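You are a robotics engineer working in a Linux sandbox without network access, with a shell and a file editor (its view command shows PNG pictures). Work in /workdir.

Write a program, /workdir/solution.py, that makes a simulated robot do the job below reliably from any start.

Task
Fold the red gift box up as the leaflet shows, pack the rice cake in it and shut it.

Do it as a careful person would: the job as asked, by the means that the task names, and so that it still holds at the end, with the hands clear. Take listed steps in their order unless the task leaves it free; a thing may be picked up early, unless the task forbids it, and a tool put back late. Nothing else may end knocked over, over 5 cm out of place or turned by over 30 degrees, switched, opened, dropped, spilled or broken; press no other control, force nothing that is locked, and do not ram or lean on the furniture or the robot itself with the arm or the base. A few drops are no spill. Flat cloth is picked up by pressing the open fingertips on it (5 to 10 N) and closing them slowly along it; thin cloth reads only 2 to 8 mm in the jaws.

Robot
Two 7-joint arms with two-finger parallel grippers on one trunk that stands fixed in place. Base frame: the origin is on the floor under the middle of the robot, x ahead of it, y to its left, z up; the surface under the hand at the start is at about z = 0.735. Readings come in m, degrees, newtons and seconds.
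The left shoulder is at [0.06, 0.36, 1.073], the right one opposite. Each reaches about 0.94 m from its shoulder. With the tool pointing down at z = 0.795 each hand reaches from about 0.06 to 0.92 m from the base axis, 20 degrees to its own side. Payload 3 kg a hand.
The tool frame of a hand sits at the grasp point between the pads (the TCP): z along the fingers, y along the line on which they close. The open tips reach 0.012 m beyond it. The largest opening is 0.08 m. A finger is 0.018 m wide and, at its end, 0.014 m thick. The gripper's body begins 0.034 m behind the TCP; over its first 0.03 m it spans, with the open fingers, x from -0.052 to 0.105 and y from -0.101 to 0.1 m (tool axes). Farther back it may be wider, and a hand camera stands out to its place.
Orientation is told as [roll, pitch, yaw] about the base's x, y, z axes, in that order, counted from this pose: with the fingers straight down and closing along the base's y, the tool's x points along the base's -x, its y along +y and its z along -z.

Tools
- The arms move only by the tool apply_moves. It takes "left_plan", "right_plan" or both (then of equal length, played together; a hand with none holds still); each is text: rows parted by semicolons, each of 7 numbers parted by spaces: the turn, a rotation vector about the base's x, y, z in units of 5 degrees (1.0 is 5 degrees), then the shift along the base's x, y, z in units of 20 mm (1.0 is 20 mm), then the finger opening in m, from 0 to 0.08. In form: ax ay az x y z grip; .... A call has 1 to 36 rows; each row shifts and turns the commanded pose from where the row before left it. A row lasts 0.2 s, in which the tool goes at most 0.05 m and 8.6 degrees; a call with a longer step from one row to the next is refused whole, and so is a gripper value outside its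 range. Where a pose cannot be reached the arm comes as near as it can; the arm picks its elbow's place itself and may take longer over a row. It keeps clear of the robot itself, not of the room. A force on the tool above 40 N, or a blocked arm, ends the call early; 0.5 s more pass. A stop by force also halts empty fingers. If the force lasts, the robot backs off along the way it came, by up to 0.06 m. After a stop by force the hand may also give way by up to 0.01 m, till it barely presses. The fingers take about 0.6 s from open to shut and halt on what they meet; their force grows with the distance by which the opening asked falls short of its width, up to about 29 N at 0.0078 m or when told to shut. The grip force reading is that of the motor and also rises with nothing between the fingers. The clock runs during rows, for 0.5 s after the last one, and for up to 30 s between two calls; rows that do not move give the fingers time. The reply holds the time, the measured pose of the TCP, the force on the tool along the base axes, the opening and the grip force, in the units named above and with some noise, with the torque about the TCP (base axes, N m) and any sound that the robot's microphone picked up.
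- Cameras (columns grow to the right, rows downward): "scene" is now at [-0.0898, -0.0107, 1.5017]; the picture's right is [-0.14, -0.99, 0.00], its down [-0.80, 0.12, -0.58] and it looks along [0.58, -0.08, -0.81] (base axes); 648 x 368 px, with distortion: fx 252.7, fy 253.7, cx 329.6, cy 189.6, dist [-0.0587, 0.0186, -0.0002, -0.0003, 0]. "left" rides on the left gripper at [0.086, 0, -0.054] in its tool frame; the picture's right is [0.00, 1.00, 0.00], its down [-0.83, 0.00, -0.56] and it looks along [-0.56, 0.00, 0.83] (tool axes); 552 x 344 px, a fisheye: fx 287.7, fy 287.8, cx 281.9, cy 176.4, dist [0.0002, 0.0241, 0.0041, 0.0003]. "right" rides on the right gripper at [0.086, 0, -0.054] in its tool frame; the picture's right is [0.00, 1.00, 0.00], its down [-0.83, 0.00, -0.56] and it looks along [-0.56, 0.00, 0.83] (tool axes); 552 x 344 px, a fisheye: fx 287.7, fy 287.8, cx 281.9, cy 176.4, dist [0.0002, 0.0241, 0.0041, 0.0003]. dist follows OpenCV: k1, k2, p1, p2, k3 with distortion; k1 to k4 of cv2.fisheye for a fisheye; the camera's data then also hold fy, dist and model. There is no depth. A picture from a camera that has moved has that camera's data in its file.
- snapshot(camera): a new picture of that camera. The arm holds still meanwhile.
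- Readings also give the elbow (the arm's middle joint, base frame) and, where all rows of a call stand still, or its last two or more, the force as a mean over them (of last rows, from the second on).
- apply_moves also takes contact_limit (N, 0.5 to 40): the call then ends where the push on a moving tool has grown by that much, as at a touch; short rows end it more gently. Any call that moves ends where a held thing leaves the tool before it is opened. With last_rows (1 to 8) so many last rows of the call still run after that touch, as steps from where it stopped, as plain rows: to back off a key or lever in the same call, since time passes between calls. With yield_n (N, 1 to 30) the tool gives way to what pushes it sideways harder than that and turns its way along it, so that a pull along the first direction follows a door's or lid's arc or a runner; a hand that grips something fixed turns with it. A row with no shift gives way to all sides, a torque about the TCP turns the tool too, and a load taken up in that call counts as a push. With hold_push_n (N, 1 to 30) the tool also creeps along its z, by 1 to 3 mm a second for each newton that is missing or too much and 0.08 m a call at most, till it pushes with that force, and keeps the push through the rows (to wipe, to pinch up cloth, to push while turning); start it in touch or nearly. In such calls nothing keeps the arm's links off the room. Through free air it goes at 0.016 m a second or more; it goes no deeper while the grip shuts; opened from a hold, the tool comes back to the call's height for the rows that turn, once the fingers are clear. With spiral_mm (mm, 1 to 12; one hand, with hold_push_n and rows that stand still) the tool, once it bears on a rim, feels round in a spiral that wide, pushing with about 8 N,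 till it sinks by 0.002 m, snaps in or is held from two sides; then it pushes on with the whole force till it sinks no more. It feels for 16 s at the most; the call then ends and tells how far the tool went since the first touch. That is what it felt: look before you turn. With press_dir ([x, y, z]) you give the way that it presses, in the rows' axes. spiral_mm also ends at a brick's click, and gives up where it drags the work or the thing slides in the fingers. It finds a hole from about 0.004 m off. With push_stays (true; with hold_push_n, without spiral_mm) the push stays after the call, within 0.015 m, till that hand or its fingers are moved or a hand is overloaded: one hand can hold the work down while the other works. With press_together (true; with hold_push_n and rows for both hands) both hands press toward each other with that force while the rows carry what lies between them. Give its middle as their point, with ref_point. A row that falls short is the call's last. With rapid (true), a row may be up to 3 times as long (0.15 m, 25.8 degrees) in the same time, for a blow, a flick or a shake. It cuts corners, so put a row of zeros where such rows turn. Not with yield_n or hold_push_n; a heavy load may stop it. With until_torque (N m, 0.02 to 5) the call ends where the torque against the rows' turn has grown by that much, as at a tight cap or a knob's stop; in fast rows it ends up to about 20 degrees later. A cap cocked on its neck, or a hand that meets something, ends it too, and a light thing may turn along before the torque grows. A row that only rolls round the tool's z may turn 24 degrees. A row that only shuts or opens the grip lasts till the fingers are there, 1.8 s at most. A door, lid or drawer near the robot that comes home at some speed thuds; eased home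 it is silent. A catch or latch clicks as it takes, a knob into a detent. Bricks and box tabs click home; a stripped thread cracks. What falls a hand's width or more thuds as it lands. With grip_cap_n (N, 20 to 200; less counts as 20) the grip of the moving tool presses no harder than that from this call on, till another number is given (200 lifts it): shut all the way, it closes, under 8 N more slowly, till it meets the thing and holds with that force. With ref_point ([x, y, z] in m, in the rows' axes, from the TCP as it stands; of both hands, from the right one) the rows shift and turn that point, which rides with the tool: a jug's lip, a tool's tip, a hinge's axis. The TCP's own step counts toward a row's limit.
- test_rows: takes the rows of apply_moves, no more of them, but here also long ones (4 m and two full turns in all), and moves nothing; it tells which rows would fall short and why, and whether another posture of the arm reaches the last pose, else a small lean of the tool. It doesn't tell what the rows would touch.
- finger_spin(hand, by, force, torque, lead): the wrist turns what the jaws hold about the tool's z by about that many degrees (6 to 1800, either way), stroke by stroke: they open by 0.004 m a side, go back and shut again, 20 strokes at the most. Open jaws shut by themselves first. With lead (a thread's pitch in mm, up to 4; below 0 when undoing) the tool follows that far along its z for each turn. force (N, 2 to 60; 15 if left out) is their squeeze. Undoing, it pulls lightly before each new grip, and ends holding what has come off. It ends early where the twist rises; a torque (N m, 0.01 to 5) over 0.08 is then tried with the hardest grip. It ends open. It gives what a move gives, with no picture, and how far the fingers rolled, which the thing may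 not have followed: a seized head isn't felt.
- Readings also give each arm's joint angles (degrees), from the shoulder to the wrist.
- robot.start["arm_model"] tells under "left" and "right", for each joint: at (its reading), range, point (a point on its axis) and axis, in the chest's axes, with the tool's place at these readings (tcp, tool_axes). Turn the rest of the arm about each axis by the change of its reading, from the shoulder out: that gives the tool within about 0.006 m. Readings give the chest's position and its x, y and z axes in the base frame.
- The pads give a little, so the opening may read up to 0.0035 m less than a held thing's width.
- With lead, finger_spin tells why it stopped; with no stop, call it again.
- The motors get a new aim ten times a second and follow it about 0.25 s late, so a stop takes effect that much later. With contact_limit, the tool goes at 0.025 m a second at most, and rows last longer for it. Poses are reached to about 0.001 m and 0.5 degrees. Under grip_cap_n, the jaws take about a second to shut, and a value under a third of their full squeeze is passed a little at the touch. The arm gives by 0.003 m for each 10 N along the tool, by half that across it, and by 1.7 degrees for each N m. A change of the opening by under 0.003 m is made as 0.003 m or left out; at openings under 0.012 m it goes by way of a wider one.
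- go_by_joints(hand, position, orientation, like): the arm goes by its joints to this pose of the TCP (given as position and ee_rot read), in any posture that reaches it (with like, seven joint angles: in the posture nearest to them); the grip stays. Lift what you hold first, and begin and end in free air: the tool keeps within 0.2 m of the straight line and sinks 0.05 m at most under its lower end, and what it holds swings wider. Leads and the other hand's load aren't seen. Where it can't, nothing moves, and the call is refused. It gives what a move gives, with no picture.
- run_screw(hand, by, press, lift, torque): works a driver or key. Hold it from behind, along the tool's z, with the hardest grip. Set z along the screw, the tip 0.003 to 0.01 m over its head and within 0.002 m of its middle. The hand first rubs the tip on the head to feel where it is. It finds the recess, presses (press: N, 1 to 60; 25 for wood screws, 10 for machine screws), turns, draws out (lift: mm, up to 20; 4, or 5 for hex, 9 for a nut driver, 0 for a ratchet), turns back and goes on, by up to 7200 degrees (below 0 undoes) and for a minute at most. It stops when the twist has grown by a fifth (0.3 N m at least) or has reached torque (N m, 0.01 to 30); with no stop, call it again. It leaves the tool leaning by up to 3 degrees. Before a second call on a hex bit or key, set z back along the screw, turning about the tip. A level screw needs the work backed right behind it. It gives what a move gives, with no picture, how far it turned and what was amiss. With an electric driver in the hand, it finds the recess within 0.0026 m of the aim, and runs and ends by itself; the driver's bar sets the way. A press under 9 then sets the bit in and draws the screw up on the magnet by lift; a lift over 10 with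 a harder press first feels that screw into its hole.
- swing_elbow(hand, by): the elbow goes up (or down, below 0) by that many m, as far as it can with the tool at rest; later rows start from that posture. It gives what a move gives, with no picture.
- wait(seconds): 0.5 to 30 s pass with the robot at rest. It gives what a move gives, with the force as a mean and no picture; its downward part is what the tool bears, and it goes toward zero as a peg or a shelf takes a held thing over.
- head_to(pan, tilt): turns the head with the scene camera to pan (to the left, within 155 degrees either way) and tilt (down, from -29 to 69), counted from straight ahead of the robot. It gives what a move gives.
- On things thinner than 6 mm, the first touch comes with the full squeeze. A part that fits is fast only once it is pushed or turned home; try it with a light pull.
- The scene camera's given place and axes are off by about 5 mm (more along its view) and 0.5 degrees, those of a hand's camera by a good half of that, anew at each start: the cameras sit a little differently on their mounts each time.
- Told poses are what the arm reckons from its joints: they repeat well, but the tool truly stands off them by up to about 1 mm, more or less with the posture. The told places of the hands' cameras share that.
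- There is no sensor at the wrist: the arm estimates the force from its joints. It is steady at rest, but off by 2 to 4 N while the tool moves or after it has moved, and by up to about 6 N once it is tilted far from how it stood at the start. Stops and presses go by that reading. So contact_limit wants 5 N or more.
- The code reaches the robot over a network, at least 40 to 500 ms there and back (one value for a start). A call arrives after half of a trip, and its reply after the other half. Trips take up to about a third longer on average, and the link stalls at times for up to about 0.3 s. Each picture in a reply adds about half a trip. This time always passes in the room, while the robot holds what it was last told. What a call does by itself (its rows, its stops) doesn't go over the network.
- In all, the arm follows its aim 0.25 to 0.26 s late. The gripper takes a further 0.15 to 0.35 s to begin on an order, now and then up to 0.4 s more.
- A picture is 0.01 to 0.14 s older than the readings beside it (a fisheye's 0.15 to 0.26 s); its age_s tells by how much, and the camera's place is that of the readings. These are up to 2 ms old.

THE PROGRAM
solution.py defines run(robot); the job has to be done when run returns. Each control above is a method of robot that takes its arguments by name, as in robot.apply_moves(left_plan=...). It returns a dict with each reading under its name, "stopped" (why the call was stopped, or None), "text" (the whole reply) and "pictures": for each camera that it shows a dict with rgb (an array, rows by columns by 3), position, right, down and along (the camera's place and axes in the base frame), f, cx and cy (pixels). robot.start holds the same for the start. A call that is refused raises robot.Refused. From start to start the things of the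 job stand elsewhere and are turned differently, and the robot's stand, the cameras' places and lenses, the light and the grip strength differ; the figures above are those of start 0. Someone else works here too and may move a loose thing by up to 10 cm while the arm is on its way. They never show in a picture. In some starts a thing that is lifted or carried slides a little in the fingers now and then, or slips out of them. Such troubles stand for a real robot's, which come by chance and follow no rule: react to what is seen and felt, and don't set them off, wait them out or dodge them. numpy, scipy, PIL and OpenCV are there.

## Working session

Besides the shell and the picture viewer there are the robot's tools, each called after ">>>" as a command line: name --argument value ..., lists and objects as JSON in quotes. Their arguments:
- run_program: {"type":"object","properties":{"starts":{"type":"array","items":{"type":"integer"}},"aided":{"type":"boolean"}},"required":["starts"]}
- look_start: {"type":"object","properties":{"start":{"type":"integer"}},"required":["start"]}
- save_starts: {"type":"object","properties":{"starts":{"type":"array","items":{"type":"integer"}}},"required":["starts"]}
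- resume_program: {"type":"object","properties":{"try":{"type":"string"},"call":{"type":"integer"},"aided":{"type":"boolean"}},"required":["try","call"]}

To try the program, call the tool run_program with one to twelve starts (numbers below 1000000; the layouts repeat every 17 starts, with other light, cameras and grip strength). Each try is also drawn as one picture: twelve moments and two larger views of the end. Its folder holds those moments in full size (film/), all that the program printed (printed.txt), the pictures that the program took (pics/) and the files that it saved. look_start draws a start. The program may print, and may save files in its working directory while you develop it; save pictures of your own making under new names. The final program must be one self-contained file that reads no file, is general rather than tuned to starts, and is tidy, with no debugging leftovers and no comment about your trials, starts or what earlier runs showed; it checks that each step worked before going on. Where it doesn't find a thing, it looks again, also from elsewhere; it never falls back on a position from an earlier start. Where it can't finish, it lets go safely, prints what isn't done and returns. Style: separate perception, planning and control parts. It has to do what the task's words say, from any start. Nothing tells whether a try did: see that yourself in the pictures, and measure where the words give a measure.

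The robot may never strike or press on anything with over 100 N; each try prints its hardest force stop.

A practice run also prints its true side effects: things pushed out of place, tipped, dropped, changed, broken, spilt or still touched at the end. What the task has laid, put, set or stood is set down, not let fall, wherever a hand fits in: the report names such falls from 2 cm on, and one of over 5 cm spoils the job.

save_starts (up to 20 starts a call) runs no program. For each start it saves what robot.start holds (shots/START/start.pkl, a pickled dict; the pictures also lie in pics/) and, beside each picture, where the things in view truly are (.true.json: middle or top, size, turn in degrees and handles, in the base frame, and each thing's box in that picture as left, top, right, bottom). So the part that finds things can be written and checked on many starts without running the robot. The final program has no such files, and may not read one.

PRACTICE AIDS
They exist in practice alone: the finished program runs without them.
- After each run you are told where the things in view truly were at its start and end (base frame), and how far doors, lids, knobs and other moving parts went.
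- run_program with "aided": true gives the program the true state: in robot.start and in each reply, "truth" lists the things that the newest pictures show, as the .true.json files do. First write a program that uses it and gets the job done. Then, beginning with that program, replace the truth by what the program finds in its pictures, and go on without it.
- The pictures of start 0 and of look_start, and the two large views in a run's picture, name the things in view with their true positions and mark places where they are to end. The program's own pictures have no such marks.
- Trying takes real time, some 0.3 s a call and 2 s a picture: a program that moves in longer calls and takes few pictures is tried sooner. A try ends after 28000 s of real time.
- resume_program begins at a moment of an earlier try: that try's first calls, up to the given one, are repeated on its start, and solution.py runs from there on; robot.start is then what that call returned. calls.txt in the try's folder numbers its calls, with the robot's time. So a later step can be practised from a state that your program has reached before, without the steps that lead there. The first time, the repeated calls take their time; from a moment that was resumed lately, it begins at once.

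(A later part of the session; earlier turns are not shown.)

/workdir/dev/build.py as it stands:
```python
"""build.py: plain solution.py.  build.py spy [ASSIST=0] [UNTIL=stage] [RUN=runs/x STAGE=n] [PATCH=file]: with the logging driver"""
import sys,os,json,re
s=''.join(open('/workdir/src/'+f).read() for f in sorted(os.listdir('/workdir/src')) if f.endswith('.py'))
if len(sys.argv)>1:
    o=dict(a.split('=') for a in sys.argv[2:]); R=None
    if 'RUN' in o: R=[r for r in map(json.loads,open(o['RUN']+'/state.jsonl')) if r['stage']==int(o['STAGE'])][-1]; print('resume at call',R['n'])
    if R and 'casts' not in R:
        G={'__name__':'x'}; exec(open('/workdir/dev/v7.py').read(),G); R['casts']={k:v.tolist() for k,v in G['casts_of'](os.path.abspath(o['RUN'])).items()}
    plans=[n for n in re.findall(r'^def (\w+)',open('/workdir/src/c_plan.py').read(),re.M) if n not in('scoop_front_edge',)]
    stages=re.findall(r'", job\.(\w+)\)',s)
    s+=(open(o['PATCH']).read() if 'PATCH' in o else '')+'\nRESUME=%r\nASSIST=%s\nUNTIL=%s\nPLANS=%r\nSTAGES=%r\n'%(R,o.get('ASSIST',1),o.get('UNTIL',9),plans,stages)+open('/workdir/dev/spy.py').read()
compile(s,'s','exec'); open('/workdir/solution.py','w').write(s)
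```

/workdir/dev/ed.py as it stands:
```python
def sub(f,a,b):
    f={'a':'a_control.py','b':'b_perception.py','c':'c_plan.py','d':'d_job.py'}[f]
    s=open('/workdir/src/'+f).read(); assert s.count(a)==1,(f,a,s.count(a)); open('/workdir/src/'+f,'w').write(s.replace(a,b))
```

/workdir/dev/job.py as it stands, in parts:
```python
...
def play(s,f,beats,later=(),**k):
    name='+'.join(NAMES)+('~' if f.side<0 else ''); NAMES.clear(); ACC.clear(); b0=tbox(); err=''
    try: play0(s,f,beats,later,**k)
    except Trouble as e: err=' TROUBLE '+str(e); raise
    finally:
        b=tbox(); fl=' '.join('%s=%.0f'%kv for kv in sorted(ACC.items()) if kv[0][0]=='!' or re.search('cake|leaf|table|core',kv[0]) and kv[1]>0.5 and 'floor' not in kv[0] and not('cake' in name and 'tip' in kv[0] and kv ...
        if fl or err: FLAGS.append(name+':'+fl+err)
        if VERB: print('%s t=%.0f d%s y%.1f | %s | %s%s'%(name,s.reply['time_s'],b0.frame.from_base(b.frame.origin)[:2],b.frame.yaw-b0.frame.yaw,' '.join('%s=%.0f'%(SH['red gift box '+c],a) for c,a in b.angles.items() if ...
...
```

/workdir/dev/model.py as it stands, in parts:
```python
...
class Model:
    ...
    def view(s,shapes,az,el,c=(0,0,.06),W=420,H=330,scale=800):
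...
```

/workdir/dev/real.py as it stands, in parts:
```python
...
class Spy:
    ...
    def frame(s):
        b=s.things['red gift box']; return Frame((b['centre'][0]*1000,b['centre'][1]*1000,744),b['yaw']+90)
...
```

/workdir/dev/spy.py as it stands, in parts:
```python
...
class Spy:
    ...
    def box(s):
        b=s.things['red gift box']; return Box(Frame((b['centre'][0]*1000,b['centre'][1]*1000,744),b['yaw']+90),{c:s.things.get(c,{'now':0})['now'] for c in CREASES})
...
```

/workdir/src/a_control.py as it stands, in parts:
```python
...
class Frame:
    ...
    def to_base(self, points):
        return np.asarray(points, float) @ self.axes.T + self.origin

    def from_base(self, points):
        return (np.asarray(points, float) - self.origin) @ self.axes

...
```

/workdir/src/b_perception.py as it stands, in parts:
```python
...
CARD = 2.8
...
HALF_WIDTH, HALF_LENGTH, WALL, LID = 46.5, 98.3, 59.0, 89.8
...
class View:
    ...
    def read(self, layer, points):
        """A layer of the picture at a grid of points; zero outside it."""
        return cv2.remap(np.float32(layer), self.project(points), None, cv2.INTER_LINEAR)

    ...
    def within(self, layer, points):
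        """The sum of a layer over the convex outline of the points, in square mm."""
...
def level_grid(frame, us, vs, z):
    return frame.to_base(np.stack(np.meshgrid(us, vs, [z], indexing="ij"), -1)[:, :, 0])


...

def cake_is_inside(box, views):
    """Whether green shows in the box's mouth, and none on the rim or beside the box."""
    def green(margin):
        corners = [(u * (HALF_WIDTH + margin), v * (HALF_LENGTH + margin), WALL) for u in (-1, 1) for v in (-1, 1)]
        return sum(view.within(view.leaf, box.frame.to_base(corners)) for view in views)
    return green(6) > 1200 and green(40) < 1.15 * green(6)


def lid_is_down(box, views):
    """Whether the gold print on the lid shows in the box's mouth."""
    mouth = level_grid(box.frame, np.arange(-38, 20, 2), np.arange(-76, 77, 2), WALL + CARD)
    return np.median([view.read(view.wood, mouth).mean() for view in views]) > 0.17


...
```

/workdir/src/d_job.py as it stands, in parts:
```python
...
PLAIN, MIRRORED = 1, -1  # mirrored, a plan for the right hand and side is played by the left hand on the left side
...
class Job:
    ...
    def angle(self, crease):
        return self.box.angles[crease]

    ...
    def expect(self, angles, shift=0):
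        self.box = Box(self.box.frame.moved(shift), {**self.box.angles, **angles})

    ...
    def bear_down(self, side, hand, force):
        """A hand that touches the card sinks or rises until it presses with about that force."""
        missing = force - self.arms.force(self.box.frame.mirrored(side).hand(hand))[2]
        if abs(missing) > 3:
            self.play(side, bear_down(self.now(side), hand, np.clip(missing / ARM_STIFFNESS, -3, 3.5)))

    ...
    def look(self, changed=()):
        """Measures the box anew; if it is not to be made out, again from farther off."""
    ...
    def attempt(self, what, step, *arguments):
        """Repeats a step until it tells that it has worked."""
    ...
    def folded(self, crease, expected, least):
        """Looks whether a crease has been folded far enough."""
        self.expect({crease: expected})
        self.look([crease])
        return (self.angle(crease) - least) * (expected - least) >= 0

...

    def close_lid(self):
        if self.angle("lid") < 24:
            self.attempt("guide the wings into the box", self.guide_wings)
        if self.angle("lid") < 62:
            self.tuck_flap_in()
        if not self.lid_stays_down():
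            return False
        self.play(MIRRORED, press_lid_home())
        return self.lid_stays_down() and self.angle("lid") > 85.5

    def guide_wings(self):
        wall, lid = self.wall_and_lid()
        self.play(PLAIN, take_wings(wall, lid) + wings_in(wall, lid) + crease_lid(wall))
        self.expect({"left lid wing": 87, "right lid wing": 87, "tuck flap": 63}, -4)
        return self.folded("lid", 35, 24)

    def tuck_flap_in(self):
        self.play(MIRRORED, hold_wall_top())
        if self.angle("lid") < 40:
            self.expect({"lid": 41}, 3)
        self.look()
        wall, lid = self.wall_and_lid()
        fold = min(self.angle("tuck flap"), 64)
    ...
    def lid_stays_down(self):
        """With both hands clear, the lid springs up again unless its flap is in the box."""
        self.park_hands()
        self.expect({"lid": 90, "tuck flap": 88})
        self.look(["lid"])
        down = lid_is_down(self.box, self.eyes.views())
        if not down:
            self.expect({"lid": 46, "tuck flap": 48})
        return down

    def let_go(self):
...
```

```bash
cd /workdir && python3 - <<'E'
exec(open('/workdir/dev/ed.py').read())
sub('b','''def cake_is_inside(box, views):
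    """Whether green shows in the box's mouth, and none on the rim or beside the box."""
    def green(margin):
        corners = [(u * (HALF_WIDTH + margin), v * (HALF_LENGTH + margin), WALL) for u in (-1, 1) for v in (-1, 1)]
        return sum(view.within(view.leaf, box.frame.to_base(corners)) for view in views)
    return green(6) > 1200 and green(40) < 1.15 * green(6)


def lid_is_down(box, views):
    """Whether the gold print on the lid shows in the box's mouth."""
    mouth = level_grid(box.frame, np.arange(-38, 20, 2), np.arange(-76, 77, 2), WALL + CARD)
    return np.median([view.read(view.wood, mouth).mean() for view in views]) > 0.17
''','''def green_in_mouth(box, views, margin=0):
    corners = [(u * (HALF_WIDTH + margin), v * (HALF_LENGTH + margin), WALL) for u in (-1, 1) for v in (-1, 1)]
    return sum(view.within(view.leaf, box.frame.to_base(corners)) for view in views)


def cake_is_inside(box, views):
    """Whether green shows in the box's mouth, and none on the rim or beside the box."""
    green = green_in_mouth(box, views, 6)
    return green > 1200 and green_in_mouth(box, views, 40) < 1.15 * green


def lid_is_down(box, views):
    """Whether the gold print on the lid shows in the box's mouth, and the cake no longer does."""
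    mouth = level_grid(box.frame, np.arange(-38, 20, 2), np.arange(-76, 77, 2), WALL + CARD)
    gold = np.median([view.read(view.wood, mouth).mean() for view in views])
    return gold > 0.25 and green_in_mouth(box, views) < 300
''')
sub('d','''    def close_lid(self):
        if self.angle("lid") < 24:
            self.attempt("guide the wings into the box", self.guide_wings)
        if self.angle("lid") < 62:
            self.tuck_flap_in()
''','''    def close_lid(self):
        if self.angle("lid") < 30:
            self.attempt("guide the wings into the box", self.guide_wings)
        if self.angle("lid") < 62:
            self.hold_wall_top()
            self.tuck_flap_in()
''')
sub('d','''        return self.folded("lid", 35, 24)

    def tuck_flap_in(self):
        self.play(MIRRORED, hold_wall_top())
        if self.angle("lid") < 40:
            self.expect({"lid": 41}, 3)
        self.look()
        wall, lid''','''        return self.folded("lid", 38, 30)

    def hold_wall_top(self):
        """The hand's body pushes the lid on as it comes down, which may shift the box from under the fingertips."""
        for _ in range(2):
            before = self.box.frame
            self.play(MIRRORED, hold_wall_top())
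            self.expect({"lid": max(self.angle("lid"), 41)}, 2)
            self.look()
            if abs(before.from_base(self.box.frame.origin)[1]) < 4:
                break
        self.bear_down(MIRRORED, "left", 20)

    def tuck_flap_in(self):
        wall, lid''')
sub('d','''            self.expect({"lid": 46, "tuck flap": 48})
''','''            self.expect({"lid": 46, "tuck flap": 48})
            self.look(["lid", "tuck flap"])
''')
E
python3 dev/wrap.py; python3 dev/build.py spy ASSIST=0 RUN=runs/092_start633 STAGE=8
```

```text
resume at call 219
```

```bash
cd /workdir && export OMP_NUM_THREADS=1 OPENBLAS_NUM_THREADS=1; (NOISE=1 timeout 500 python3 dev/job.py 3 > /tmp/j3.txt 2>&1 &); NOISE=1 timeout 500 python3 dev/job.py 0 2>&1 | cut -c1-600; sleep 8; cut -c1-600 /tmp/j3.txt
```

```text
The box is folded, packed and shut.
== 0 t=428 [ 461. -161.] F=87 B=88 Lid=93 T=86 [':Ltip+/core=3 Ltip-/core=14']
The box is folded, packed and shut.
== 3 t=387 [ 447. -176.] F=87 B=88 Lid=93 T=86 [':Ltip+/core=5 Ltip-/core=5']
```

>>> resume_program --try "092_start633" --call 219 --aided true

```text
start 633: the program ran to its end; ended at 545 s after 29 calls; force stops 0; side effects: none; picture: runs/097_start633/film.png
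truly, at the start (base frame, m): red gift box middle [0.376, -0.14, 0.745], turned -86.0 degrees; rice cake middle [0.486, 0.136, 0.765], turned -11.0 degrees; red gift box inside top [0.38, -0.14, 0.747], turned -86.0 degrees; red gift box right back ear middle [0.457, -0.25, 0.745], turned to 0.0 degrees (shut 90.0, open 0.0); red gift box right lid wing middle [0.532, -0.239, 0.745], turned to 0.0 degrees (shut 90.0, open 0.0); red gift box right outer wall middle [0.383, -0.268, 0.745], turned to 0.0 degrees (shut 90.0, open 0.0); red gift box right wall top middle [0.385, -0.301, 0.745], turned to -0.0 degrees (shut 90.0, open 0.0); red gift box right inner wall middle [0.387, -0.333, 0.745], turned to -0.0 degrees (shut 90.0, open 0.0); red gift box back wall middle [0.452, -0.136, 0.745], turned to -0.0 degrees (shut 90.0, open 0.0); red gift box lid middle [0.526, -0.131, 0.745], turned to -0.0 degrees (shut 90.0, open 0.0); gift box work board middle [0.56, -0.129, 0.739], turned -86.0 degrees; red gift box tuck flap middle [0.596, -0.127, 0.745], turned to -0.0 degrees (shut 90.0, open 0.0); red gift box right front ear middle [0.308, -0.26, 0.745], turned to -0.0 degrees (shut 90.0, open 0.0); gift box leaflet middle [0.739, -0.118, 0.877], turned -86.0 degrees; red gift box front wall middle [0.3, -0.145, 0.745], turned to 0.0 degrees (shut 90.0, open 0.0); red gift box left lid wing middle [0.519, -0.023, 0.745], turned to 0.0 degrees (shut 90.0, open 0.0)
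truly, at the end (base frame, m): red gift box left wall top middle [0.47, -0.114, 0.805], turned to 82.8 degrees (shut 90.0, open 0.0); red gift box right wall top middle [0.455, -0.304, 0.804], turned to 89.0 degrees (shut 90.0, open 0.0); red gift box left outer wall middle [0.47, -0.11, 0.775], turned to 89.6 degrees (shut 90.0, open 0.0); red gift box right outer wall middle [0.455, -0.307, 0.775], turned to 89.5 degrees (shut 90.0, open 0.0); red gift box left inner wall middle [0.47, -0.117, 0.777], turned to 96.5 degrees (shut 90.0, open 0.0); red gift box right inner wall middle [0.455, -0.3, 0.776], turned to 90.3 degrees (shut 90.0, open 0.0); gift box work board middle [0.56, -0.129, 0.739], turned -86.0 degrees; red gift box lid middle [0.464, -0.209, 0.803], turned to 91.5 degrees (shut 90.0, open 0.0); red gift box front wall middle [0.416, -0.205, 0.775], turned to 89.7 degrees (shut 90.0, open 0.0); gift box leaflet middle [0.739, -0.118, 0.877], turned -86.0 degrees
truly, parts that move: red gift box right back ear turns from 90 (shut) to 0 (open) degrees: 0 at the start, 0 to 0 on the way, 0 at the end; red gift box right lid wing turns from 90 (shut) to 0 (open) degrees: 0 at the start, 0 to 107.8 on the way, 88.9 at the end; red gift box right outer wall turns from 90 (shut) to 0 (open) degrees: 0 at the start, 0 to 90.4 on the way, 89.5 at the end; red gift box right wall top turns from 90 (shut) to 0 (open) degrees: -0 at the start, -0 to 89 on the way, 89 at the end; red gift box right inner wall turns from 90 (shut) to 0 (open) degrees: -0 at the start, -0 to 90.3 on the way, 90.3 at the end; red gift box back wall turns from 90 (shut) to 0 (open) degrees: -0 at the start, -0 to 91.3 on the way, 89.7 at the end; red gift box lid turns from 90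 (shut) to 0 (open) degrees: -0 at the start, -17.8 to 91.5 on the way, 91.5 at the end; red gift box tuck flap turns from 90 (shut) to 0 (open) degrees: -0 at the start, -0 to 123.9 on the way, 88 at the end
The box is folded, packed and shut.
```

```bash
cd /workdir && sed -e 's/cake\[[^]]*\] y[-0-9]* t[0-9]*//' runs/097_start633/out.txt | cut -c1-220; python3 dev/build.py spy ASSIST=0
```

```text
221 take_wings+wings_in+crease_lid t=492 d[-0.  4.] y-0 t0 | B=91 Lid=34 T=61 lfe=89 lw=87 lo=90 lt=83 li=96 rfe=89 rw=87 ro=90 rt=89 ri=90  | l[ 2. -3. -1.] g34.6/0 r[-2.  0.  1.] g34.8/0 
    look 224 1.2s guess[-4. -4.  0.] got[-1.  0. -0.]  
225 hold_wall_top~ t=501 d[4. 0.] y2 t0 | F=90 Lid=41  | l[ 1. -2. -1.] g34.6/0 r[-3. -3. 19.] g40.0/1 
    look 228 0.4s guess[-2.  0. -2.] got[-0.  0. -1.]  
231 take_ridge+lower_lid+tuck_in+press_lid~ t=521 d[1. 1.] y0 t0 | Lid=91 T=88  | l[ 1. -2. -0.] g30.8/0 r[-3. -2. 19.] g40.0/0 STOP stopped in row 12 (left hand): the held thing left the tool; the commanded pose is now 
232 park t=523 d[0. 1.] y0 t0 |   | l[1. 0. 1.] g30.8/0 r[-2. -0.  1.] g39.8/0 
233 park~ t=526 d[0. 1.] y0 t0 |  | l[ 1. -3.  1.] g39.8/0 r[-1. -0.  1.] g39.8/0 
    look 236 0.7s guess[-0. -1. -0.] got[ 1. -2.  0.]  
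    down True
240 press_lid_home~ t=537 d[-1.  2.] y-0 t0 |  | l[ 4. -4. -2.] g0.0/25 r[-2.  0.  1.] g39.8/0 
241 park t=538 d[-1.  2.] y-0 t0 |  | l[ 4. -4. -2.] g0.0/24 r[-2. -0. -1.] g39.8/0 
242 park~ t=540 d[-1.  2.] y-0 t0 |  | l[ 1. -2. -1.] g40.0/0 r[-2.  1.  2.] g39.8/0 
    look 245 0.7s guess[ 1. -2.  0.] got[ 1. -2.  0.]  
    down True
The box is folded, packed and shut.
```

>>> run_program --starts '[714,715,716,717,718,719,720,721,722,723,724,725]' --aided true

```text
start 714: the program ran to its end; ended at 457 s after 252 calls; force stops 0; side effects: none; picture: runs/098_start714/film.png
truly, at the start (base frame, m): red gift box middle [0.386, -0.192, 0.745], turned -89.0 degrees; rice cake middle [0.488, 0.082, 0.765], turned -3.0 degrees; red gift box inside top [0.39, -0.192, 0.747], turned -89.0 degrees; red gift box left lid wing middle [0.534, -0.08, 0.745], turned to 0.0 degrees (shut 90.0, open 0.0); gift box leaflet middle [0.749, -0.185, 0.877], turned -89.0 degrees; red gift box left back ear middle [0.458, -0.075, 0.745], turned to 0.0 degrees (shut 90.0, open 0.0); red gift box right lid wing middle [0.538, -0.297, 0.745], turned to 0.0 degrees (shut 90.0, open 0.0); red gift box right back ear middle [0.462, -0.305, 0.745], turned to 0.0 degrees (shut 90.0, open 0.0); red gift box tuck flap middle [0.607, -0.187, 0.745], turned to -0.0 degrees (shut 90.0, open 0.0); gift box work board middle [0.571, -0.188, 0.739], turned -89.0 degrees; red gift box right wall top middle [0.389, -0.352, 0.745], turned to -0.0 degrees (shut 90.0, open 0.0); red gift box right inner wall middle [0.389, -0.384, 0.745], turned to -0.0 degrees (shut 90.0, open 0.0); red gift box lid middle [0.536, -0.189, 0.745], turned to -0.0 degrees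 (shut 90.0, open 0.0); red gift box right outer wall middle [0.388, -0.32, 0.745], turned to 0.0 degrees (shut 90.0, open 0.0); red gift box left inner wall middle [0.382, 0.001, 0.745], turned to -0.0 degrees (shut 90.0, open 0.0); red gift box left wall top middle [0.383, -0.031, 0.745], turned to -0.0 degrees (shut 90.0, open 0.0)
truly, at the end (base frame, m): red gift box right wall top middle [0.458, -0.36, 0.805], turned to 82.2 degrees (shut 90.0, open 0.0); red gift box left wall top middle [0.458, -0.169, 0.805], turned to 85.8 degrees (shut 90.0, open 0.0); red gift box right outer wall middle [0.458, -0.363, 0.775], turned to 89.6 degrees (shut 90.0, open 0.0); red gift box left outer wall middle [0.458, -0.166, 0.775], turned to 89.5 degrees (shut 90.0, open 0.0); red gift box right inner wall middle [0.458, -0.356, 0.777], turned to 97.1 degrees (shut 90.0, open 0.0); red gift box left inner wall middle [0.458, -0.173, 0.776], turned to 93.5 degrees (shut 90.0, open 0.0); red gift box lid middle [0.459, -0.265, 0.803], turned to 91.5 degrees (shut 90.0, open 0.0); gift box work board middle [0.571, -0.188, 0.739], turned -89.0 degrees; red gift box front wall middle [0.411, -0.265, 0.775], turned to 89.5 degrees (shut 90.0, open 0.0); gift box leaflet middle [0.75, -0.185, 0.877], turned -89.0 degrees
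truly, parts that move: red gift box left lid wing turns from 90 (shut) to 0 (open) degrees: 0 at the start, 0 to 114.5 on the way, 88.9 at the end; red gift box left back ear turns from 90 (shut) to 0 (open) degrees: 0 at the start, 0 to 92.3 on the way, 89.4 at the end; red gift box right lid wing turns from 90 (shut) to 0 (open) degrees: 0 at the start, -0.7 to 106.5 on the way, 88.9 at the end; red gift box right back ear turns from 90 (shut) to 0 (open) degrees: 0 at the start, 0 to 89.9 on the way, 89.4 at the end; red gift box tuck flap turns from 90 (shut) to 0 (open) degrees: -0 at the start, -1.5 to 123.2 on the way, 88 at the end; red gift box right wall top turns from 90 (shut) to 0 (open) degrees: -0 at the start, -0 to 92 on the way, 82.2 at the end; red gift box right inner wall turns from 90 (shut) to 0 (open) degrees: -0 at the start, -0 to 109.3 on the way, 97.1 at the end; red gift box lid turns from 90 (shut) to 0 (open) degrees: -0 at the start, -51.5 to 91.5 on the way, 91.5 at the end
The box is folded, packed and shut.

start 715: the program ran to its end; ended at 524 s after 250 calls; force stops 0; side effects: none; picture: runs/098_start715/film.png
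truly, at the start (base frame, m): red gift box middle [0.425, -0.085, 0.745], turned -91.0 degrees; rice cake middle [0.563, 0.227, 0.761], turned 50.0 degrees; red gift box inside top [0.429, -0.085, 0.747], turned -91.0 degrees; red gift box right lid wing middle [0.574, -0.195, 0.745], turned to 0.0 degrees (shut 90.0, open 0.0); gift box leaflet middle [0.789, -0.089, 0.877], turned -91.0 degrees; red gift box right back ear middle [0.498, -0.201, 0.745], turned to 0.0 degrees (shut 90.0, open 0.0); red gift box tuck flap middle [0.646, -0.087, 0.745], turned to -0.0 degrees (shut 90.0, open 0.0); red gift box lid middle [0.576, -0.087, 0.745], turned to -0.0 degrees (shut 90.0, open 0.0); gift box work board middle [0.61, -0.087, 0.739], turned -91.0 degrees; red gift box left inner wall middle [0.427, 0.108, 0.745], turned to -0.0 degrees (shut 90.0, open 0.0); red gift box left lid wing middle [0.576, 0.022, 0.745], turned to 0.0 degrees (shut 90.0, open 0.0); red gift box left back ear middle [0.501, 0.029, 0.745], turned to 0.0 degrees (shut 90.0, open 0.0); red gift box left wall top middle [0.427, 0.076, 0.745], turned to -0.0 degrees (shut 90.0, open 0.0); red gift box back wall middle [0.501, -0.086, 0.745], turned to -0.0 degrees (shut 90.0, open 0.0); red gift box right outer wall middle [0.424, -0.213, 0.745], turned to 0.0 degrees (shut 90.0, open 0.0); red gift box right wall top middle [0.424, -0.246, 0.745], turned to -0.0 degrees (shut 90.0, open 0.0)
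truly, at the end (base frame, m): red gift box right wall top middle [0.46, -0.256, 0.805], turned to 88.1 degrees (shut 90.0, open 0.0); red gift box left wall top middle [0.469, -0.066, 0.805], turned to 83.7 degrees (shut 90.0, open 0.0); red gift box right outer wall middle [0.46, -0.26, 0.775], turned to 89.5 degrees (shut 90.0, open 0.0); red gift box left outer wall middle [0.469, -0.063, 0.775], turned to 89.6 degrees (shut 90.0, open 0.0); red gift box right inner wall middle [0.46, -0.253, 0.776], turned to 91.2 degrees (shut 90.0, open 0.0); red gift box left inner wall middle [0.469, -0.07, 0.776], turned to 95.6 degrees (shut 90.0, open 0.0); red gift box lid middle [0.465, -0.161, 0.802], turned to 91.5 degrees (shut 90.0, open 0.0); gift box work board middle [0.61, -0.087, 0.739], turned -91.0 degrees; red gift box front wall middle [0.418, -0.159, 0.775], turned to 89.4 degrees (shut 90.0, open 0.0); gift box leaflet middle [0.789, -0.089, 0.877], turned -91.0 degrees
truly, parts that move: red gift box right lid wing turns from 90 (shut) to 0 (open) degrees: 0 at the start, -0.9 to 107.4 on the way, 88.9 at the end; red gift box right back ear turns from 90 (shut) to 0 (open) degrees: 0 at the start, -0.2 to 90 on the way, 89.4 at the end; red gift box tuck flap turns from 90 (shut) to 0 (open) degrees: -0 at the start, -1.5 to 126.2 on the way, 88.1 at the end; red gift box lid turns from 90 (shut) to 0 (open) degrees: -0 at the start, -52 to 91.5 on the way, 91.5 at the end; red gift box left inner wall turns from 90 (shut) to 0 (open) degrees: -0 at the start, -0 to 108.1 on the way, 95.6 at the end; red gift box left lid wing turns from 90 (shut) to 0 (open) degrees: 0 at the start, 0 to 110.9 on the way, 89 at the end; red gift box left back ear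 turns from 90 (shut) to 0 (open) degrees: 0 at the start, 0 to 90.4 on the way, 89.4 at the end; red gift box left wall top turns from 90 (shut) to 0 (open) degrees: -0 at the start, -0.3 to 98.1 on the way, 83.7 at the end
The box is folded, packed and shut.

start 716: the program ran to its end; ended at 492 s after 268 calls; force stops 0; side effects: none; picture: runs/098_start716/film.png
truly, at the start (base frame, m): red gift box middle [0.37, -0.021, 0.745], turned -90.0 degrees; rice cake middle [0.546, 0.253, 0.765], turned -139.0 degrees; red gift box inside top [0.374, -0.021, 0.747], turned -90.0 degrees; red gift box right lid wing middle [0.52, -0.128, 0.745], turned to 0.0 degrees (shut 90.0, open 0.0); red gift box right back ear middle [0.445, -0.135, 0.745], turned to 0.0 degrees (shut 90.0, open 0.0); red gift box right wall top middle [0.371, -0.181, 0.745], turned to -0.0 degrees (shut 90.0, open 0.0); red gift box right outer wall middle [0.37, -0.149, 0.745], turned to 0.0 degrees (shut 90.0, open 0.0); red gift box right inner wall middle [0.371, -0.213, 0.745], turned to -0.0 degrees (shut 90.0, open 0.0); red gift box lid middle [0.521, -0.02, 0.745], turned to -0.0 degrees (shut 90.0, open 0.0); red gift box back wall middle [0.446, -0.02, 0.745], turned to -0.0 degrees (shut 90.0, open 0.0); gift box work board middle [0.555, -0.02, 0.739], turned -90.0 degrees; red gift box tuck flap middle [0.591, -0.02, 0.745], turned to -0.0 degrees (shut 90.0, open 0.0); gift box leaflet middle [0.734, -0.019, 0.877], turned -90.0 degrees; red gift box right front ear middle [0.296, -0.136, 0.745], turned to -0.0 degrees (shut 90.0, open 0.0); red gift box left lid wing middle [0.52, 0.088, 0.745], turned to 0.0 degrees (shut 90.0, open 0.0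); red gift box left inner wall middle [0.369, 0.172, 0.745], turned to -0.0 degrees (shut 90.0, open 0.0)
truly, at the end (base frame, m): red gift box left wall top middle [0.451, -0.054, 0.805], turned to 88.3 degrees (shut 90.0, open 0.0); red gift box right wall top middle [0.444, -0.244, 0.805], turned to 83.2 degrees (shut 90.0, open 0.0); red gift box left outer wall middle [0.451, -0.051, 0.775], turned to 89.5 degrees (shut 90.0, open 0.0); red gift box right outer wall middle [0.444, -0.248, 0.775], turned to 89.6 degrees (shut 90.0, open 0.0); red gift box left inner wall middle [0.45, -0.058, 0.776], turned to 91.0 degrees (shut 90.0, open 0.0); red gift box right inner wall middle [0.444, -0.241, 0.777], turned to 96.1 degrees (shut 90.0, open 0.0); gift box work board middle [0.555, -0.02, 0.739], turned -90.0 degrees; red gift box lid middle [0.448, -0.149, 0.803], turned to 91.5 degrees (shut 90.0, open 0.0); red gift box front wall middle [0.4, -0.148, 0.775], turned to 89.6 degrees (shut 90.0, open 0.0); gift box leaflet middle [0.734, -0.019, 0.877], turned -90.0 degrees
truly, parts that move: red gift box right lid wing turns from 90 (shut) to 0 (open) degrees: 0 at the start, -0.8 to 102.2 on the way, 89 at the end; red gift box right back ear turns from 90 (shut) to 0 (open) degrees: 0 at the start, -0.1 to 89.8 on the way, 89.4 at the end; red gift box right wall top turns from 90 (shut) to 0 (open) degrees: -0 at the start, -0 to 92.4 on the way, 83.2 at the end; red gift box right outer wall turns from 90 (shut) to 0 (open) degrees: 0 at the start, 0 to 90.4 on the way, 89.6 at the end; red gift box right inner wall turns from 90 (shut) to 0 (open) degrees: -0 at the start, -0.3 to 109.2 on the way, 96.1 at the end; red gift box lid turns from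 90 (shut) to 0 (open) degrees: -0 at the start, -51.9 to 91.5 on the way, 91.5 at the end; red gift box back wall turns from 90 (shut) to 0 (open) degrees: -0 at the start, -0 to 97 on the way, 90.9 at the end; red gift box tuck flap turns from 90 (shut) to 0 (open) degrees: -0 at the start, -1.5 to 126.5 on the way, 88.1 at the end
Trying to fold the right double wall: it has not worked yet.
Trying to guide the wings into the box: it has not worked yet.
The box is folded, packed and shut.

start 717: the program ran to its end; ended at 558 s after 255 calls; force stops 0; side effects: none; picture: runs/098_start717/film.png
truly, at the start (base frame, m): red gift box middle [0.409, -0.23, 0.745], turned -88.0 degrees; rice cake middle [0.55, 0.029, 0.765], turned -34.0 degrees; red gift box inside top [0.413, -0.23, 0.747], turned -88.0 degrees; red gift box left lid wing middle [0.556, -0.117, 0.745], turned to 0.0 degrees (shut 90.0, open 0.0); red gift box left back ear middle [0.48, -0.113, 0.745], turned to 0.0 degrees (shut 90.0, open 0.0); red gift box right outer wall middle [0.413, -0.358, 0.745], turned to 0.0 degrees (shut 90.0, open 0.0); red gift box right wall top middle [0.414, -0.391, 0.745], turned to -0.0 degrees (shut 90.0, open 0.0); red gift box right front ear middle [0.338, -0.347, 0.745], turned to -0.0 degrees (shut 90.0, open 0.0); red gift box right back ear middle [0.487, -0.343, 0.745], turned to 0.0 degrees (shut 90.0, open 0.0); red gift box right inner wall middle [0.415, -0.423, 0.745], turned to -0.0 degrees (shut 90.0, open 0.0); red gift box left inner wall middle [0.404, -0.037, 0.745], turned to -0.0 degrees (shut 90.0, open 0.0); red gift box front wall middle [0.333, -0.232, 0.745], turned to 0.0 degrees (shut 90.0, open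 0.0); red gift box back wall middle [0.485, -0.228, 0.745], turned to -0.0 degrees (shut 90.0, open 0.0); gift box leaflet middle [0.773, -0.219, 0.877], turned -88.0 degrees; red gift box left wall top middle [0.405, -0.069, 0.745], turned to -0.0 degrees (shut 90.0, open 0.0); red gift box left outer wall middle [0.405, -0.102, 0.745], turned to 0.0 degrees (shut 90.0, open 0.0)
truly, at the end (base frame, m): red gift box right wall top middle [0.444, -0.27, 0.805], turned to 88.4 degrees (shut 90.0, open 0.0); red gift box left wall top middle [0.447, -0.08, 0.805], turned to 84.4 degrees (shut 90.0, open 0.0); red gift box right outer wall middle [0.444, -0.274, 0.775], turned to 89.5 degrees (shut 90.0, open 0.0); red gift box left outer wall middle [0.447, -0.077, 0.775], turned to 89.5 degrees (shut 90.0, open 0.0); red gift box right inner wall middle [0.444, -0.267, 0.776], turned to 90.9 degrees (shut 90.0, open 0.0); red gift box left inner wall middle [0.447, -0.084, 0.776], turned to 94.9 degrees (shut 90.0, open 0.0); red gift box lid middle [0.447, -0.175, 0.803], turned to 91.5 degrees (shut 90.0, open 0.0); red gift box front wall middle [0.399, -0.174, 0.775], turned to 89.5 degrees (shut 90.0, open 0.0); gift box work board middle [0.594, -0.225, 0.739], turned -88.0 degrees; gift box leaflet middle [0.773, -0.22, 0.877], turned -88.0 degrees
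truly, parts that move: red gift box left lid wing turns from 90 (shut) to 0 (open) degrees: 0 at the start, 0 to 110.3 on the way, 88.9 at the end; red gift box left back ear turns from 90 (shut) to 0 (open) degrees: 0 at the start, 0 to 94.2 on the way, 89.4 at the end; red gift box right outer wall turns from 90 (shut) to 0 (open) degrees: 0 at the start, 0 to 90.4 on the way, 89.5 at the end; red gift box right wall top turns from 90 (shut) to 0 (open) degrees: -0 at the start, -0 to 92.3 on the way, 88.4 at the end; red gift box right front ear turns from 90 (shut) to 0 (open) degrees: -0 at the start, -0 to 89.9 on the way, 89.4 at the end; red gift box right back ear turns from 90 (shut) to 0 (open) degrees: 0 at the start, -0.1 to 89.9 on the way, 89.4 at the end; red gift box right inner wall turns from 90 (shut) to 0 (open) degrees: -0 at the start, -0 to 111 on the way, 90.9 at the end; red gift box left inner wall turns from 90 (shut) to 0 (open) degrees: -0 at the start, -0 to 109 on the way, 94.9 at the end
The box is folded, packed and shut.

start 718: the program ran to its end; ended at 480 s after 255 calls; force stops 0; side effects: none; picture: runs/098_start718/film.png
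truly, at the start (base frame, m): red gift box middle [0.376, -0.14, 0.745], turned -86.0 degrees; rice cake middle [0.486, 0.136, 0.765], turned -11.0 degrees; red gift box inside top [0.38, -0.14, 0.747], turned -86.0 degrees; red gift box right wall top middle [0.386, -0.301, 0.745], turned to -0.0 degrees (shut 90.0, open 0.0); red gift box right outer wall middle [0.384, -0.268, 0.745], turned to 0.0 degrees (shut 90.0, open 0.0); red gift box right back ear middle [0.457, -0.25, 0.745], turned to 0.0 degrees (shut 90.0, open 0.0); red gift box right inner wall middle [0.388, -0.333, 0.745], turned to -0.0 degrees (shut 90.0, open 0.0); red gift box right front ear middle [0.308, -0.259, 0.745], turned to -0.0 degrees (shut 90.0, open 0.0); red gift box right lid wing middle [0.532, -0.239, 0.745], turned to 0.0 degrees (shut 90.0, open 0.0); red gift box back wall middle [0.452, -0.135, 0.745], turned to -0.0 degrees (shut 90.0, open 0.0); red gift box left back ear middle [0.443, -0.021, 0.745], turned to 0.0 degrees (shut 90.0, open 0.0); red gift box left lid wing middle [0.519, -0.023, 0.745], turned to 0.0 degrees (shut 90.0, open 0.0); red gift box left inner wall middle [0.364, 0.052, 0.745], turned to -0.0 degrees (shut 90.0, open 0.0); red gift box left wall top middle [0.366, 0.021, 0.745], turned to -0.0 degrees (shut 90.0, open 0.0); red gift box lid middle [0.526, -0.131, 0.745], turned to -0.0 degrees (shut 90.0, open 0.0); red gift box front wall middle [0.3, -0.145, 0.745], turned to 0.0 degrees (shut 90.0, open 0.0)
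truly, at the end (base frame, m): red gift box right wall top middle [0.467, -0.297, 0.805], turned to 82.9 degrees (shut 90.0, open 0.0); red gift box left wall top middle [0.471, -0.107, 0.805], turned to 81.5 degrees (shut 90.0, open 0.0); red gift box right outer wall middle [0.467, -0.301, 0.775], turned to 89.6 degrees (shut 90.0, open 0.0); red gift box left outer wall middle [0.471, -0.104, 0.775], turned to 89.6 degrees (shut 90.0, open 0.0); red gift box right inner wall middle [0.468, -0.294, 0.777], turned to 96.3 degrees (shut 90.0, open 0.0); red gift box left inner wall middle [0.471, -0.111, 0.777], turned to 97.7 degrees (shut 90.0, open 0.0); gift box work board middle [0.561, -0.129, 0.739], turned -86.0 degrees; red gift box lid middle [0.471, -0.202, 0.803], turned to 91.5 degrees (shut 90.0, open 0.0); red gift box front wall middle [0.422, -0.201, 0.775], turned to 89.5 degrees (shut 90.0, open 0.0); gift box leaflet middle [0.739, -0.118, 0.877], turned -86.0 degrees
truly, parts that move: red gift box right wall top turns from 90 (shut) to 0 (open) degrees: -0 at the start, -0 to 92.3 on the way, 82.9 at the end; red gift box right outer wall turns from 90 (shut) to 0 (open) degrees: 0 at the start, 0 to 90.4 on the way, 89.6 at the end; red gift box right back ear turns from 90 (shut) to 0 (open) degrees: 0 at the start, -0.1 to 90 on the way, 89.4 at the end; red gift box right inner wall turns from 90 (shut) to 0 (open) degrees: -0 at the start, -0 to 110.9 on the way, 96.3 at the end; red gift box right front ear turns from 90 (shut) to 0 (open) degrees: -0 at the start, -0 to 90 on the way, 89.4 at the end; red gift box right lid wing turns from 90 (shut) to 0 (open) degrees: 0 at the start, -0.5 to 106.9 on the way, 88.9 at the end; red gift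 box back wall turns from 90 (shut) to 0 (open) degrees: -0 at the start, -0 to 97.6 on the way, 89.6 at the end; red gift box left back ear turns from 90 (shut) to 0 (open) degrees: 0 at the start, 0 to 93.6 on the way, 89.4 at the end
The box is folded, packed and shut.

start 719: the program ran to its end; ended at 492 s after 257 calls; force stops 0; side effects: none; picture: runs/098_start719/film.png
truly, at the start (base frame, m): red gift box middle [0.464, -0.135, 0.745], turned -88.0 degrees; rice cake middle [0.605, 0.14, 0.765], turned 11.0 degrees; red gift box inside top [0.468, -0.135, 0.747], turned -88.0 degrees; red gift box left inner wall middle [0.457, 0.057, 0.745], turned to -0.0 degrees (shut 90.0, open 0.0); red gift box left wall top middle [0.458, 0.025, 0.745], turned to -0.0 degrees (shut 90.0, open 0.0); red gift box left outer wall middle [0.459, -0.007, 0.745], turned to 0.0 degrees (shut 90.0, open 0.0); red gift box left back ear middle [0.534, -0.017, 0.745], turned to 0.0 degrees (shut 90.0, open 0.0); red gift box right inner wall middle [0.472, -0.328, 0.745], turned to -0.0 degrees (shut 90.0, open 0.0); red gift box left lid wing middle [0.61, -0.021, 0.745], turned to 0.0 degrees (shut 90.0, open 0.0); red gift box right wall top middle [0.47, -0.296, 0.745], turned to -0.0 degrees (shut 90.0, open 0.0); red gift box right back ear middle [0.543, -0.247, 0.745], turned to 0.0 degrees (shut 90.0, open 0.0); red gift box left front ear middle [0.385, -0.023, 0.745], turned to -0.0 degrees (shut 90.0, open 0.0); red gift box right outer wall middle [0.469, -0.263, 0.745], turned to 0.0 degrees (shut 90.0, open 0.0); red gift box right lid wing middle [0.618, -0.238, 0.745], turned to 0.0 degrees (shut 90.0, open 0.0); red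 gift box right front ear middle [0.394, -0.253, 0.745], turned to -0.0 degrees (shut 90.0, open 0.0); red gift box back wall middle [0.54, -0.132, 0.745], turned to -0.0 degrees (shut 90.0, open 0.0)
truly, at the end (base frame, m): red gift box right wall top middle [0.477, -0.263, 0.805], turned to 84.4 degrees (shut 90.0, open 0.0); red gift box left wall top middle [0.475, -0.072, 0.805], turned to 83.8 degrees (shut 90.0, open 0.0); red gift box right outer wall middle [0.477, -0.266, 0.775], turned to 89.5 degrees (shut 90.0, open 0.0); red gift box left outer wall middle [0.475, -0.069, 0.775], turned to 89.6 degrees (shut 90.0, open 0.0); red gift box right inner wall middle [0.477, -0.259, 0.776], turned to 94.8 degrees (shut 90.0, open 0.0); red gift box left inner wall middle [0.475, -0.076, 0.776], turned to 95.5 degrees (shut 90.0, open 0.0); red gift box lid middle [0.477, -0.167, 0.803], turned to 91.5 degrees (shut 90.0, open 0.0); red gift box front wall middle [0.429, -0.168, 0.775], turned to 89.6 degrees (shut 90.0, open 0.0); gift box work board middle [0.65, -0.128, 0.739], turned -88.0 degrees; gift box leaflet middle [0.828, -0.121, 0.877], turned -88.0 degrees
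truly, parts that move: red gift box left inner wall turns from 90 (shut) to 0 (open) degrees: -0 at the start, -0 to 109.1 on the way, 95.5 at the end; red gift box left wall top turns from 90 (shut) to 0 (open) degrees: -0 at the start, -0.3 to 98.1 on the way, 83.8 at the end; red gift box left outer wall turns from 90 (shut) to 0 (open) degrees: 0 at the start, 0 to 90.5 on the way, 89.6 at the end; red gift box left back ear turns from 90 (shut) to 0 (open) degrees: 0 at the start, 0 to 90.5 on the way, 89.4 at the end; red gift box right inner wall turns from 90 (shut) to 0 (open) degrees: -0 at the start, -0 to 109.3 on the way, 94.8 at the end; red gift box left lid wing turns from 90 (shut) to 0 (open) degrees: 0 at the start, 0 to 110.1 on the way, 89 at the end; red gift box right wall top turns from 90 (shut) to 0 (open) degrees: -0 at the start, -0 to 92.1 on the way, 84.4 at the end; red gift box right back ear turns from 90 (shut) to 0 (open) degrees: 0 at the start, -0.2 to 89.8 on the way, 89.4 at the end
Trying to shut the lid: row 1 steps farther than a row can; nothing moved.
The box is folded, packed and shut.

start 720: the program ran to its end; ended at 441 s after 247 calls; force stops 0; side effects: none; picture: runs/098_start720/film.png
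truly, at the start (base frame, m): red gift box middle [0.434, -0.14, 0.745], turned -91.0 degrees; rice cake middle [0.545, 0.095, 0.765], turned 59.0 degrees; red gift box inside top [0.438, -0.14, 0.747], turned -91.0 degrees; red gift box right back ear middle [0.506, -0.257, 0.745], turned to 0.0 degrees (shut 90.0, open 0.0); red gift box right lid wing middle [0.581, -0.252, 0.745], turned to 0.0 degrees (shut 90.0, open 0.0); red gift box right wall top middle [0.43, -0.301, 0.745], turned to -0.0 degrees (shut 90.0, open 0.0); red gift box right inner wall middle [0.429, -0.332, 0.745], turned to -0.0 degrees (shut 90.0, open 0.0); red gift box right outer wall middle [0.431, -0.268, 0.745], turned to 0.0 degrees (shut 90.0, open 0.0); red gift box back wall middle [0.51, -0.142, 0.745], turned to -0.0 degrees (shut 90.0, open 0.0); red gift box lid middle [0.584, -0.143, 0.745], turned to -0.0 degrees (shut 90.0, open 0.0); red gift box right front ear middle [0.357, -0.253, 0.745], turned to -0.0 degrees (shut 90.0, open 0.0); gift box work board middle [0.619, -0.144, 0.739], turned -91.0 degrees; red gift box tuck flap middle [0.655, -0.145, 0.745], turned to -0.0 degrees (shut 90.0, open 0.0); gift box leaflet middle [0.798, -0.149, 0.877], turned -91.0 degrees; red gift box left lid wing middle [0.587, -0.035, 0.745], turned to 0.0 degrees (shut 90.0, open 0.0); red gift box front wall middle [0.358, -0.138, 0.745], turned to 0.0 degrees (shut 90.0, open 0.0)
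truly, at the end (base frame, m): red gift box right wall top middle [0.464, -0.299, 0.805], turned to 83.6 degrees (shut 90.0, open 0.0); red gift box left wall top middle [0.471, -0.108, 0.805], turned to 84.7 degrees (shut 90.0, open 0.0); red gift box right outer wall middle [0.464, -0.302, 0.775], turned to 89.6 degrees (shut 90.0, open 0.0); red gift box left outer wall middle [0.471, -0.105, 0.775], turned to 89.5 degrees (shut 90.0, open 0.0); red gift box right inner wall middle [0.465, -0.295, 0.776], turned to 95.7 degrees (shut 90.0, open 0.0); red gift box left inner wall middle [0.47, -0.112, 0.776], turned to 94.6 degrees (shut 90.0, open 0.0); red gift box lid middle [0.469, -0.203, 0.803], turned to 91.5 degrees (shut 90.0, open 0.0); red gift box front wall middle [0.421, -0.202, 0.775], turned to 89.5 degrees (shut 90.0, open 0.0); gift box work board middle [0.619, -0.144, 0.739], turned -91.0 degrees; gift box leaflet middle [0.798, -0.149, 0.877], turned -91.0 degrees
truly, parts that move: red gift box right back ear turns from 90 (shut) to 0 (open) degrees: 0 at the start, -0.1 to 89.8 on the way, 89.4 at the end; red gift box right lid wing turns from 90 (shut) to 0 (open) degrees: 0 at the start, -0.5 to 104.7 on the way, 88.9 at the end; red gift box right wall top turns from 90 (shut) to 0 (open) degrees: -0 at the start, -0 to 92.1 on the way, 83.6 at the end; red gift box right inner wall turns from 90 (shut) to 0 (open) degrees: -0 at the start, -0 to 110.4 on the way, 95.7 at the end; red gift box right outer wall turns from 90 (shut) to 0 (open) degrees: 0 at the start, 0 to 90.4 on the way, 89.6 at the end; red gift box back wall turns from 90 (shut) to 0 (open) degrees: -0 at the start, -0 to 97.6 on the way, 89.8 at the end; red gift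 box lid turns from 90 (shut) to 0 (open) degrees: -0 at the start, -51.5 to 91.5 on the way, 91.5 at the end; red gift box right front ear turns from 90 (shut) to 0 (open) degrees: -0 at the start, -0 to 89.8 on the way, 89.4 at the end
The box is folded, packed and shut.

start 721: the program ran to its end; ended at 522 s after 276 calls; force stops 0; side effects: none; picture: runs/098_start721/film.png
truly, at the start (base frame, m): red gift box middle [0.617, -0.108, 0.745], turned -43.0 degrees; rice cake middle [0.569, 0.121, 0.765], turned 51.0 degrees; red gift box inside top [0.62, -0.105, 0.747], turned -43.0 degrees; red gift box left lid wing middle [0.641, 0.076, 0.745], turned to 0.0 degrees (shut 90.0, open 0.0); red gift box left back ear middle [0.584, 0.025, 0.745], turned to 0.0 degrees (shut 90.0, open 0.0); red gift box left inner wall middle [0.476, 0.024, 0.745], turned to -0.0 degrees (shut 90.0, open 0.0); red gift box left wall top middle [0.5, 0.002, 0.745], turned to -0.0 degrees (shut 90.0, open 0.0); red gift box left outer wall middle [0.524, -0.02, 0.745], turned to 0.0 degrees (shut 90.0, open 0.0); red gift box front wall middle [0.565, -0.163, 0.745], turned to 0.0 degrees (shut 90.0, open 0.0); gift box leaflet middle [0.866, 0.158, 0.877], turned -43.0 degrees; red gift box tuck flap middle [0.768, 0.054, 0.745], turned to -0.0 degrees (shut 90.0, open 0.0); red gift box lid middle [0.72, 0.002, 0.745], turned to -0.0 degrees (shut 90.0, open 0.0); gift box work board middle [0.744, 0.027, 0.739], turned -43.0 degrees; red gift box right front ear middle [0.65, -0.241, 0.745], turned to -0.0 degrees (shut 90.0, open 0.0); red gift box left front ear middle [0.482, -0.083, 0.745], turned to -0.0 degrees (shut 90.0, open 0.0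); red gift box back wall middle [0.669, -0.052, 0.745], turned to -0.0 degrees (shut 90.0, open 0.0)
truly, at the end (base frame, m): red gift box right wall top middle [0.542, -0.14, 0.805], turned to 87.8 degrees (shut 90.0, open 0.0); red gift box left wall top middle [0.545, 0.05, 0.804], turned to 89.3 degrees (shut 90.0, open 0.0); red gift box right outer wall middle [0.542, -0.144, 0.775], turned to 89.5 degrees (shut 90.0, open 0.0); red gift box left outer wall middle [0.545, 0.053, 0.775], turned to 89.5 degrees (shut 90.0, open 0.0); red gift box right inner wall middle [0.542, -0.137, 0.776], turned to 91.5 degrees (shut 90.0, open 0.0); red gift box left inner wall middle [0.545, 0.046, 0.776], turned to 90.0 degrees (shut 90.0, open 0.0); red gift box lid middle [0.545, -0.045, 0.803], turned to 91.5 degrees (shut 90.0, open 0.0); red gift box front wall middle [0.497, -0.045, 0.775], turned to 89.6 degrees (shut 90.0, open 0.0); gift box work board middle [0.744, 0.027, 0.739], turned -43.0 degrees; gift box leaflet middle [0.866, 0.157, 0.877], turned -43.0 degrees
truly, parts that move: red gift box left lid wing turns from 90 (shut) to 0 (open) degrees: 0 at the start, 0 to 113.8 on the way, 88.9 at the end; red gift box left back ear turns from 90 (shut) to 0 (open) degrees: 0 at the start, 0 to 90.9 on the way, 89.4 at the end; red gift box left inner wall turns from 90 (shut) to 0 (open) degrees: -0 at the start, -0 to 106.8 on the way, 90 at the end; red gift box left wall top turns from 90 (shut) to 0 (open) degrees: -0 at the start, -0 to 98.1 on the way, 89.3 at the end; red gift box left outer wall turns from 90 (shut) to 0 (open) degrees: 0 at the start, 0 to 90.5 on the way, 89.5 at the end; red gift box front wall turns from 90 (shut) to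 0 (open) degrees: 0 at the start, -0.8 to 89.6 on the way, 89.6 at the end; red gift box tuck flap turns from 90 (shut) to 0 (open) degrees: -0 at the start, -1.5 to 124.4 on the way, 88 at the end; red gift box lid turns from 90 (shut) to 0 (open) degrees: -0 at the start, -51.7 to 91.5 on the way, 91.5 at the end
The box is folded, packed and shut.

start 722: the program ran to its end; ended at 464 s after 245 calls; force stops 0; side effects: none; picture: runs/098_start722/film.png
truly, at the start (base frame, m): red gift box middle [0.432, -0.186, 0.745], turned -93.0 degrees; rice cake middle [0.484, 0.213, 0.756], turned 18.0 degrees; red gift box inside top [0.436, -0.186, 0.747], turned -93.0 degrees; red gift box right lid wing middle [0.575, -0.303, 0.745], turned to 0.0 degrees (shut 90.0, open 0.0); red gift box right back ear middle [0.5, -0.305, 0.745], turned to 0.0 degrees (shut 90.0, open 0.0); red gift box right inner wall middle [0.421, -0.378, 0.745], turned to -0.0 degrees (shut 90.0, open 0.0); red gift box right wall top middle [0.423, -0.346, 0.745], turned to -0.0 degrees (shut 90.0, open 0.0); red gift box right outer wall middle [0.424, -0.313, 0.745], turned to 0.0 degrees (shut 90.0, open 0.0); gift box leaflet middle [0.795, -0.207, 0.877], turned -93.0 degrees; red gift box lid middle [0.582, -0.195, 0.745], turned to -0.0 degrees (shut 90.0, open 0.0); red gift box tuck flap middle [0.653, -0.199, 0.745], turned to -0.0 degrees (shut 90.0, open 0.0); gift box work board middle [0.617, -0.197, 0.739], turned -93.0 degrees; red gift box back wall middle [0.508, -0.19, 0.745], turned to -0.0 degrees (shut 90.0, open 0.0); red gift box right front ear middle [0.351, -0.296, 0.745], turned to -0.0 degrees (shut 90.0, open 0.0); red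 gift box left inner wall middle [0.444, 0.007, 0.745], turned to -0.0 degrees (shut 90.0, open 0.0); red gift box left lid wing middle [0.588, -0.087, 0.745], turned to 0.0 degrees (shut 90.0, open 0.0)
truly, at the end (base frame, m): red gift box right wall top middle [0.481, -0.299, 0.805], turned to 83.6 degrees (shut 90.0, open 0.0); red gift box left wall top middle [0.475, -0.109, 0.804], turned to 89.9 degrees (shut 90.0, open 0.0); red gift box right outer wall middle [0.481, -0.302, 0.775], turned to 89.6 degrees (shut 90.0, open 0.0); red gift box left outer wall middle [0.475, -0.105, 0.775], turned to 89.5 degrees (shut 90.0, open 0.0); red gift box right inner wall middle [0.481, -0.295, 0.776], turned to 95.7 degrees (shut 90.0, open 0.0); red gift box left inner wall middle [0.476, -0.113, 0.776], turned to 89.4 degrees (shut 90.0, open 0.0); red gift box lid middle [0.479, -0.204, 0.803], turned to 91.5 degrees (shut 90.0, open 0.0); red gift box front wall middle [0.431, -0.205, 0.775], turned to 89.5 degrees (shut 90.0, open 0.0); gift box work board middle [0.617, -0.197, 0.739], turned -93.0 degrees; gift box leaflet middle [0.796, -0.208, 0.877], turned -93.0 degrees
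truly, parts that move: red gift box right lid wing turns from 90 (shut) to 0 (open) degrees: 0 at the start, -0.7 to 110.2 on the way, 88.9 at the end; red gift box right back ear turns from 90 (shut) to 0 (open) degrees: 0 at the start, -0.1 to 89.8 on the way, 89.4 at the end; red gift box right inner wall turns from 90 (shut) to 0 (open) degrees: -0 at the start, -0 to 108.9 on the way, 95.7 at the end; red gift box right wall top turns from 90 (shut) to 0 (open) degrees: -0 at the start, -0 to 92.3 on the way, 83.6 at the end; red gift box right outer wall turns from 90 (shut) to 0 (open) degrees: 0 at the start, 0 to 90.4 on the way, 89.6 at the end; red gift box lid turns from 90 (shut) to 0 (open) degrees: -0 at the start, -51.9 to 91.5 on the way, 91.5 at the end; red gift box tuck flap turns from 90 (shut) to 0 (open) degrees: -0 at the start, -1.5 to 123.3 on the way, 88 at the end; red gift box back wall turns from 90 (shut) to 0 (open) degrees: -0 at the start, -0 to 97 on the way, 89.7 at the end
Trying to fold the right double wall: it has not worked yet.
The box is folded, packed and shut.

start 723: the program ran to its end; ended at 452 s after 250 calls; force stops 0; side effects: none; picture: runs/098_start723/film.png
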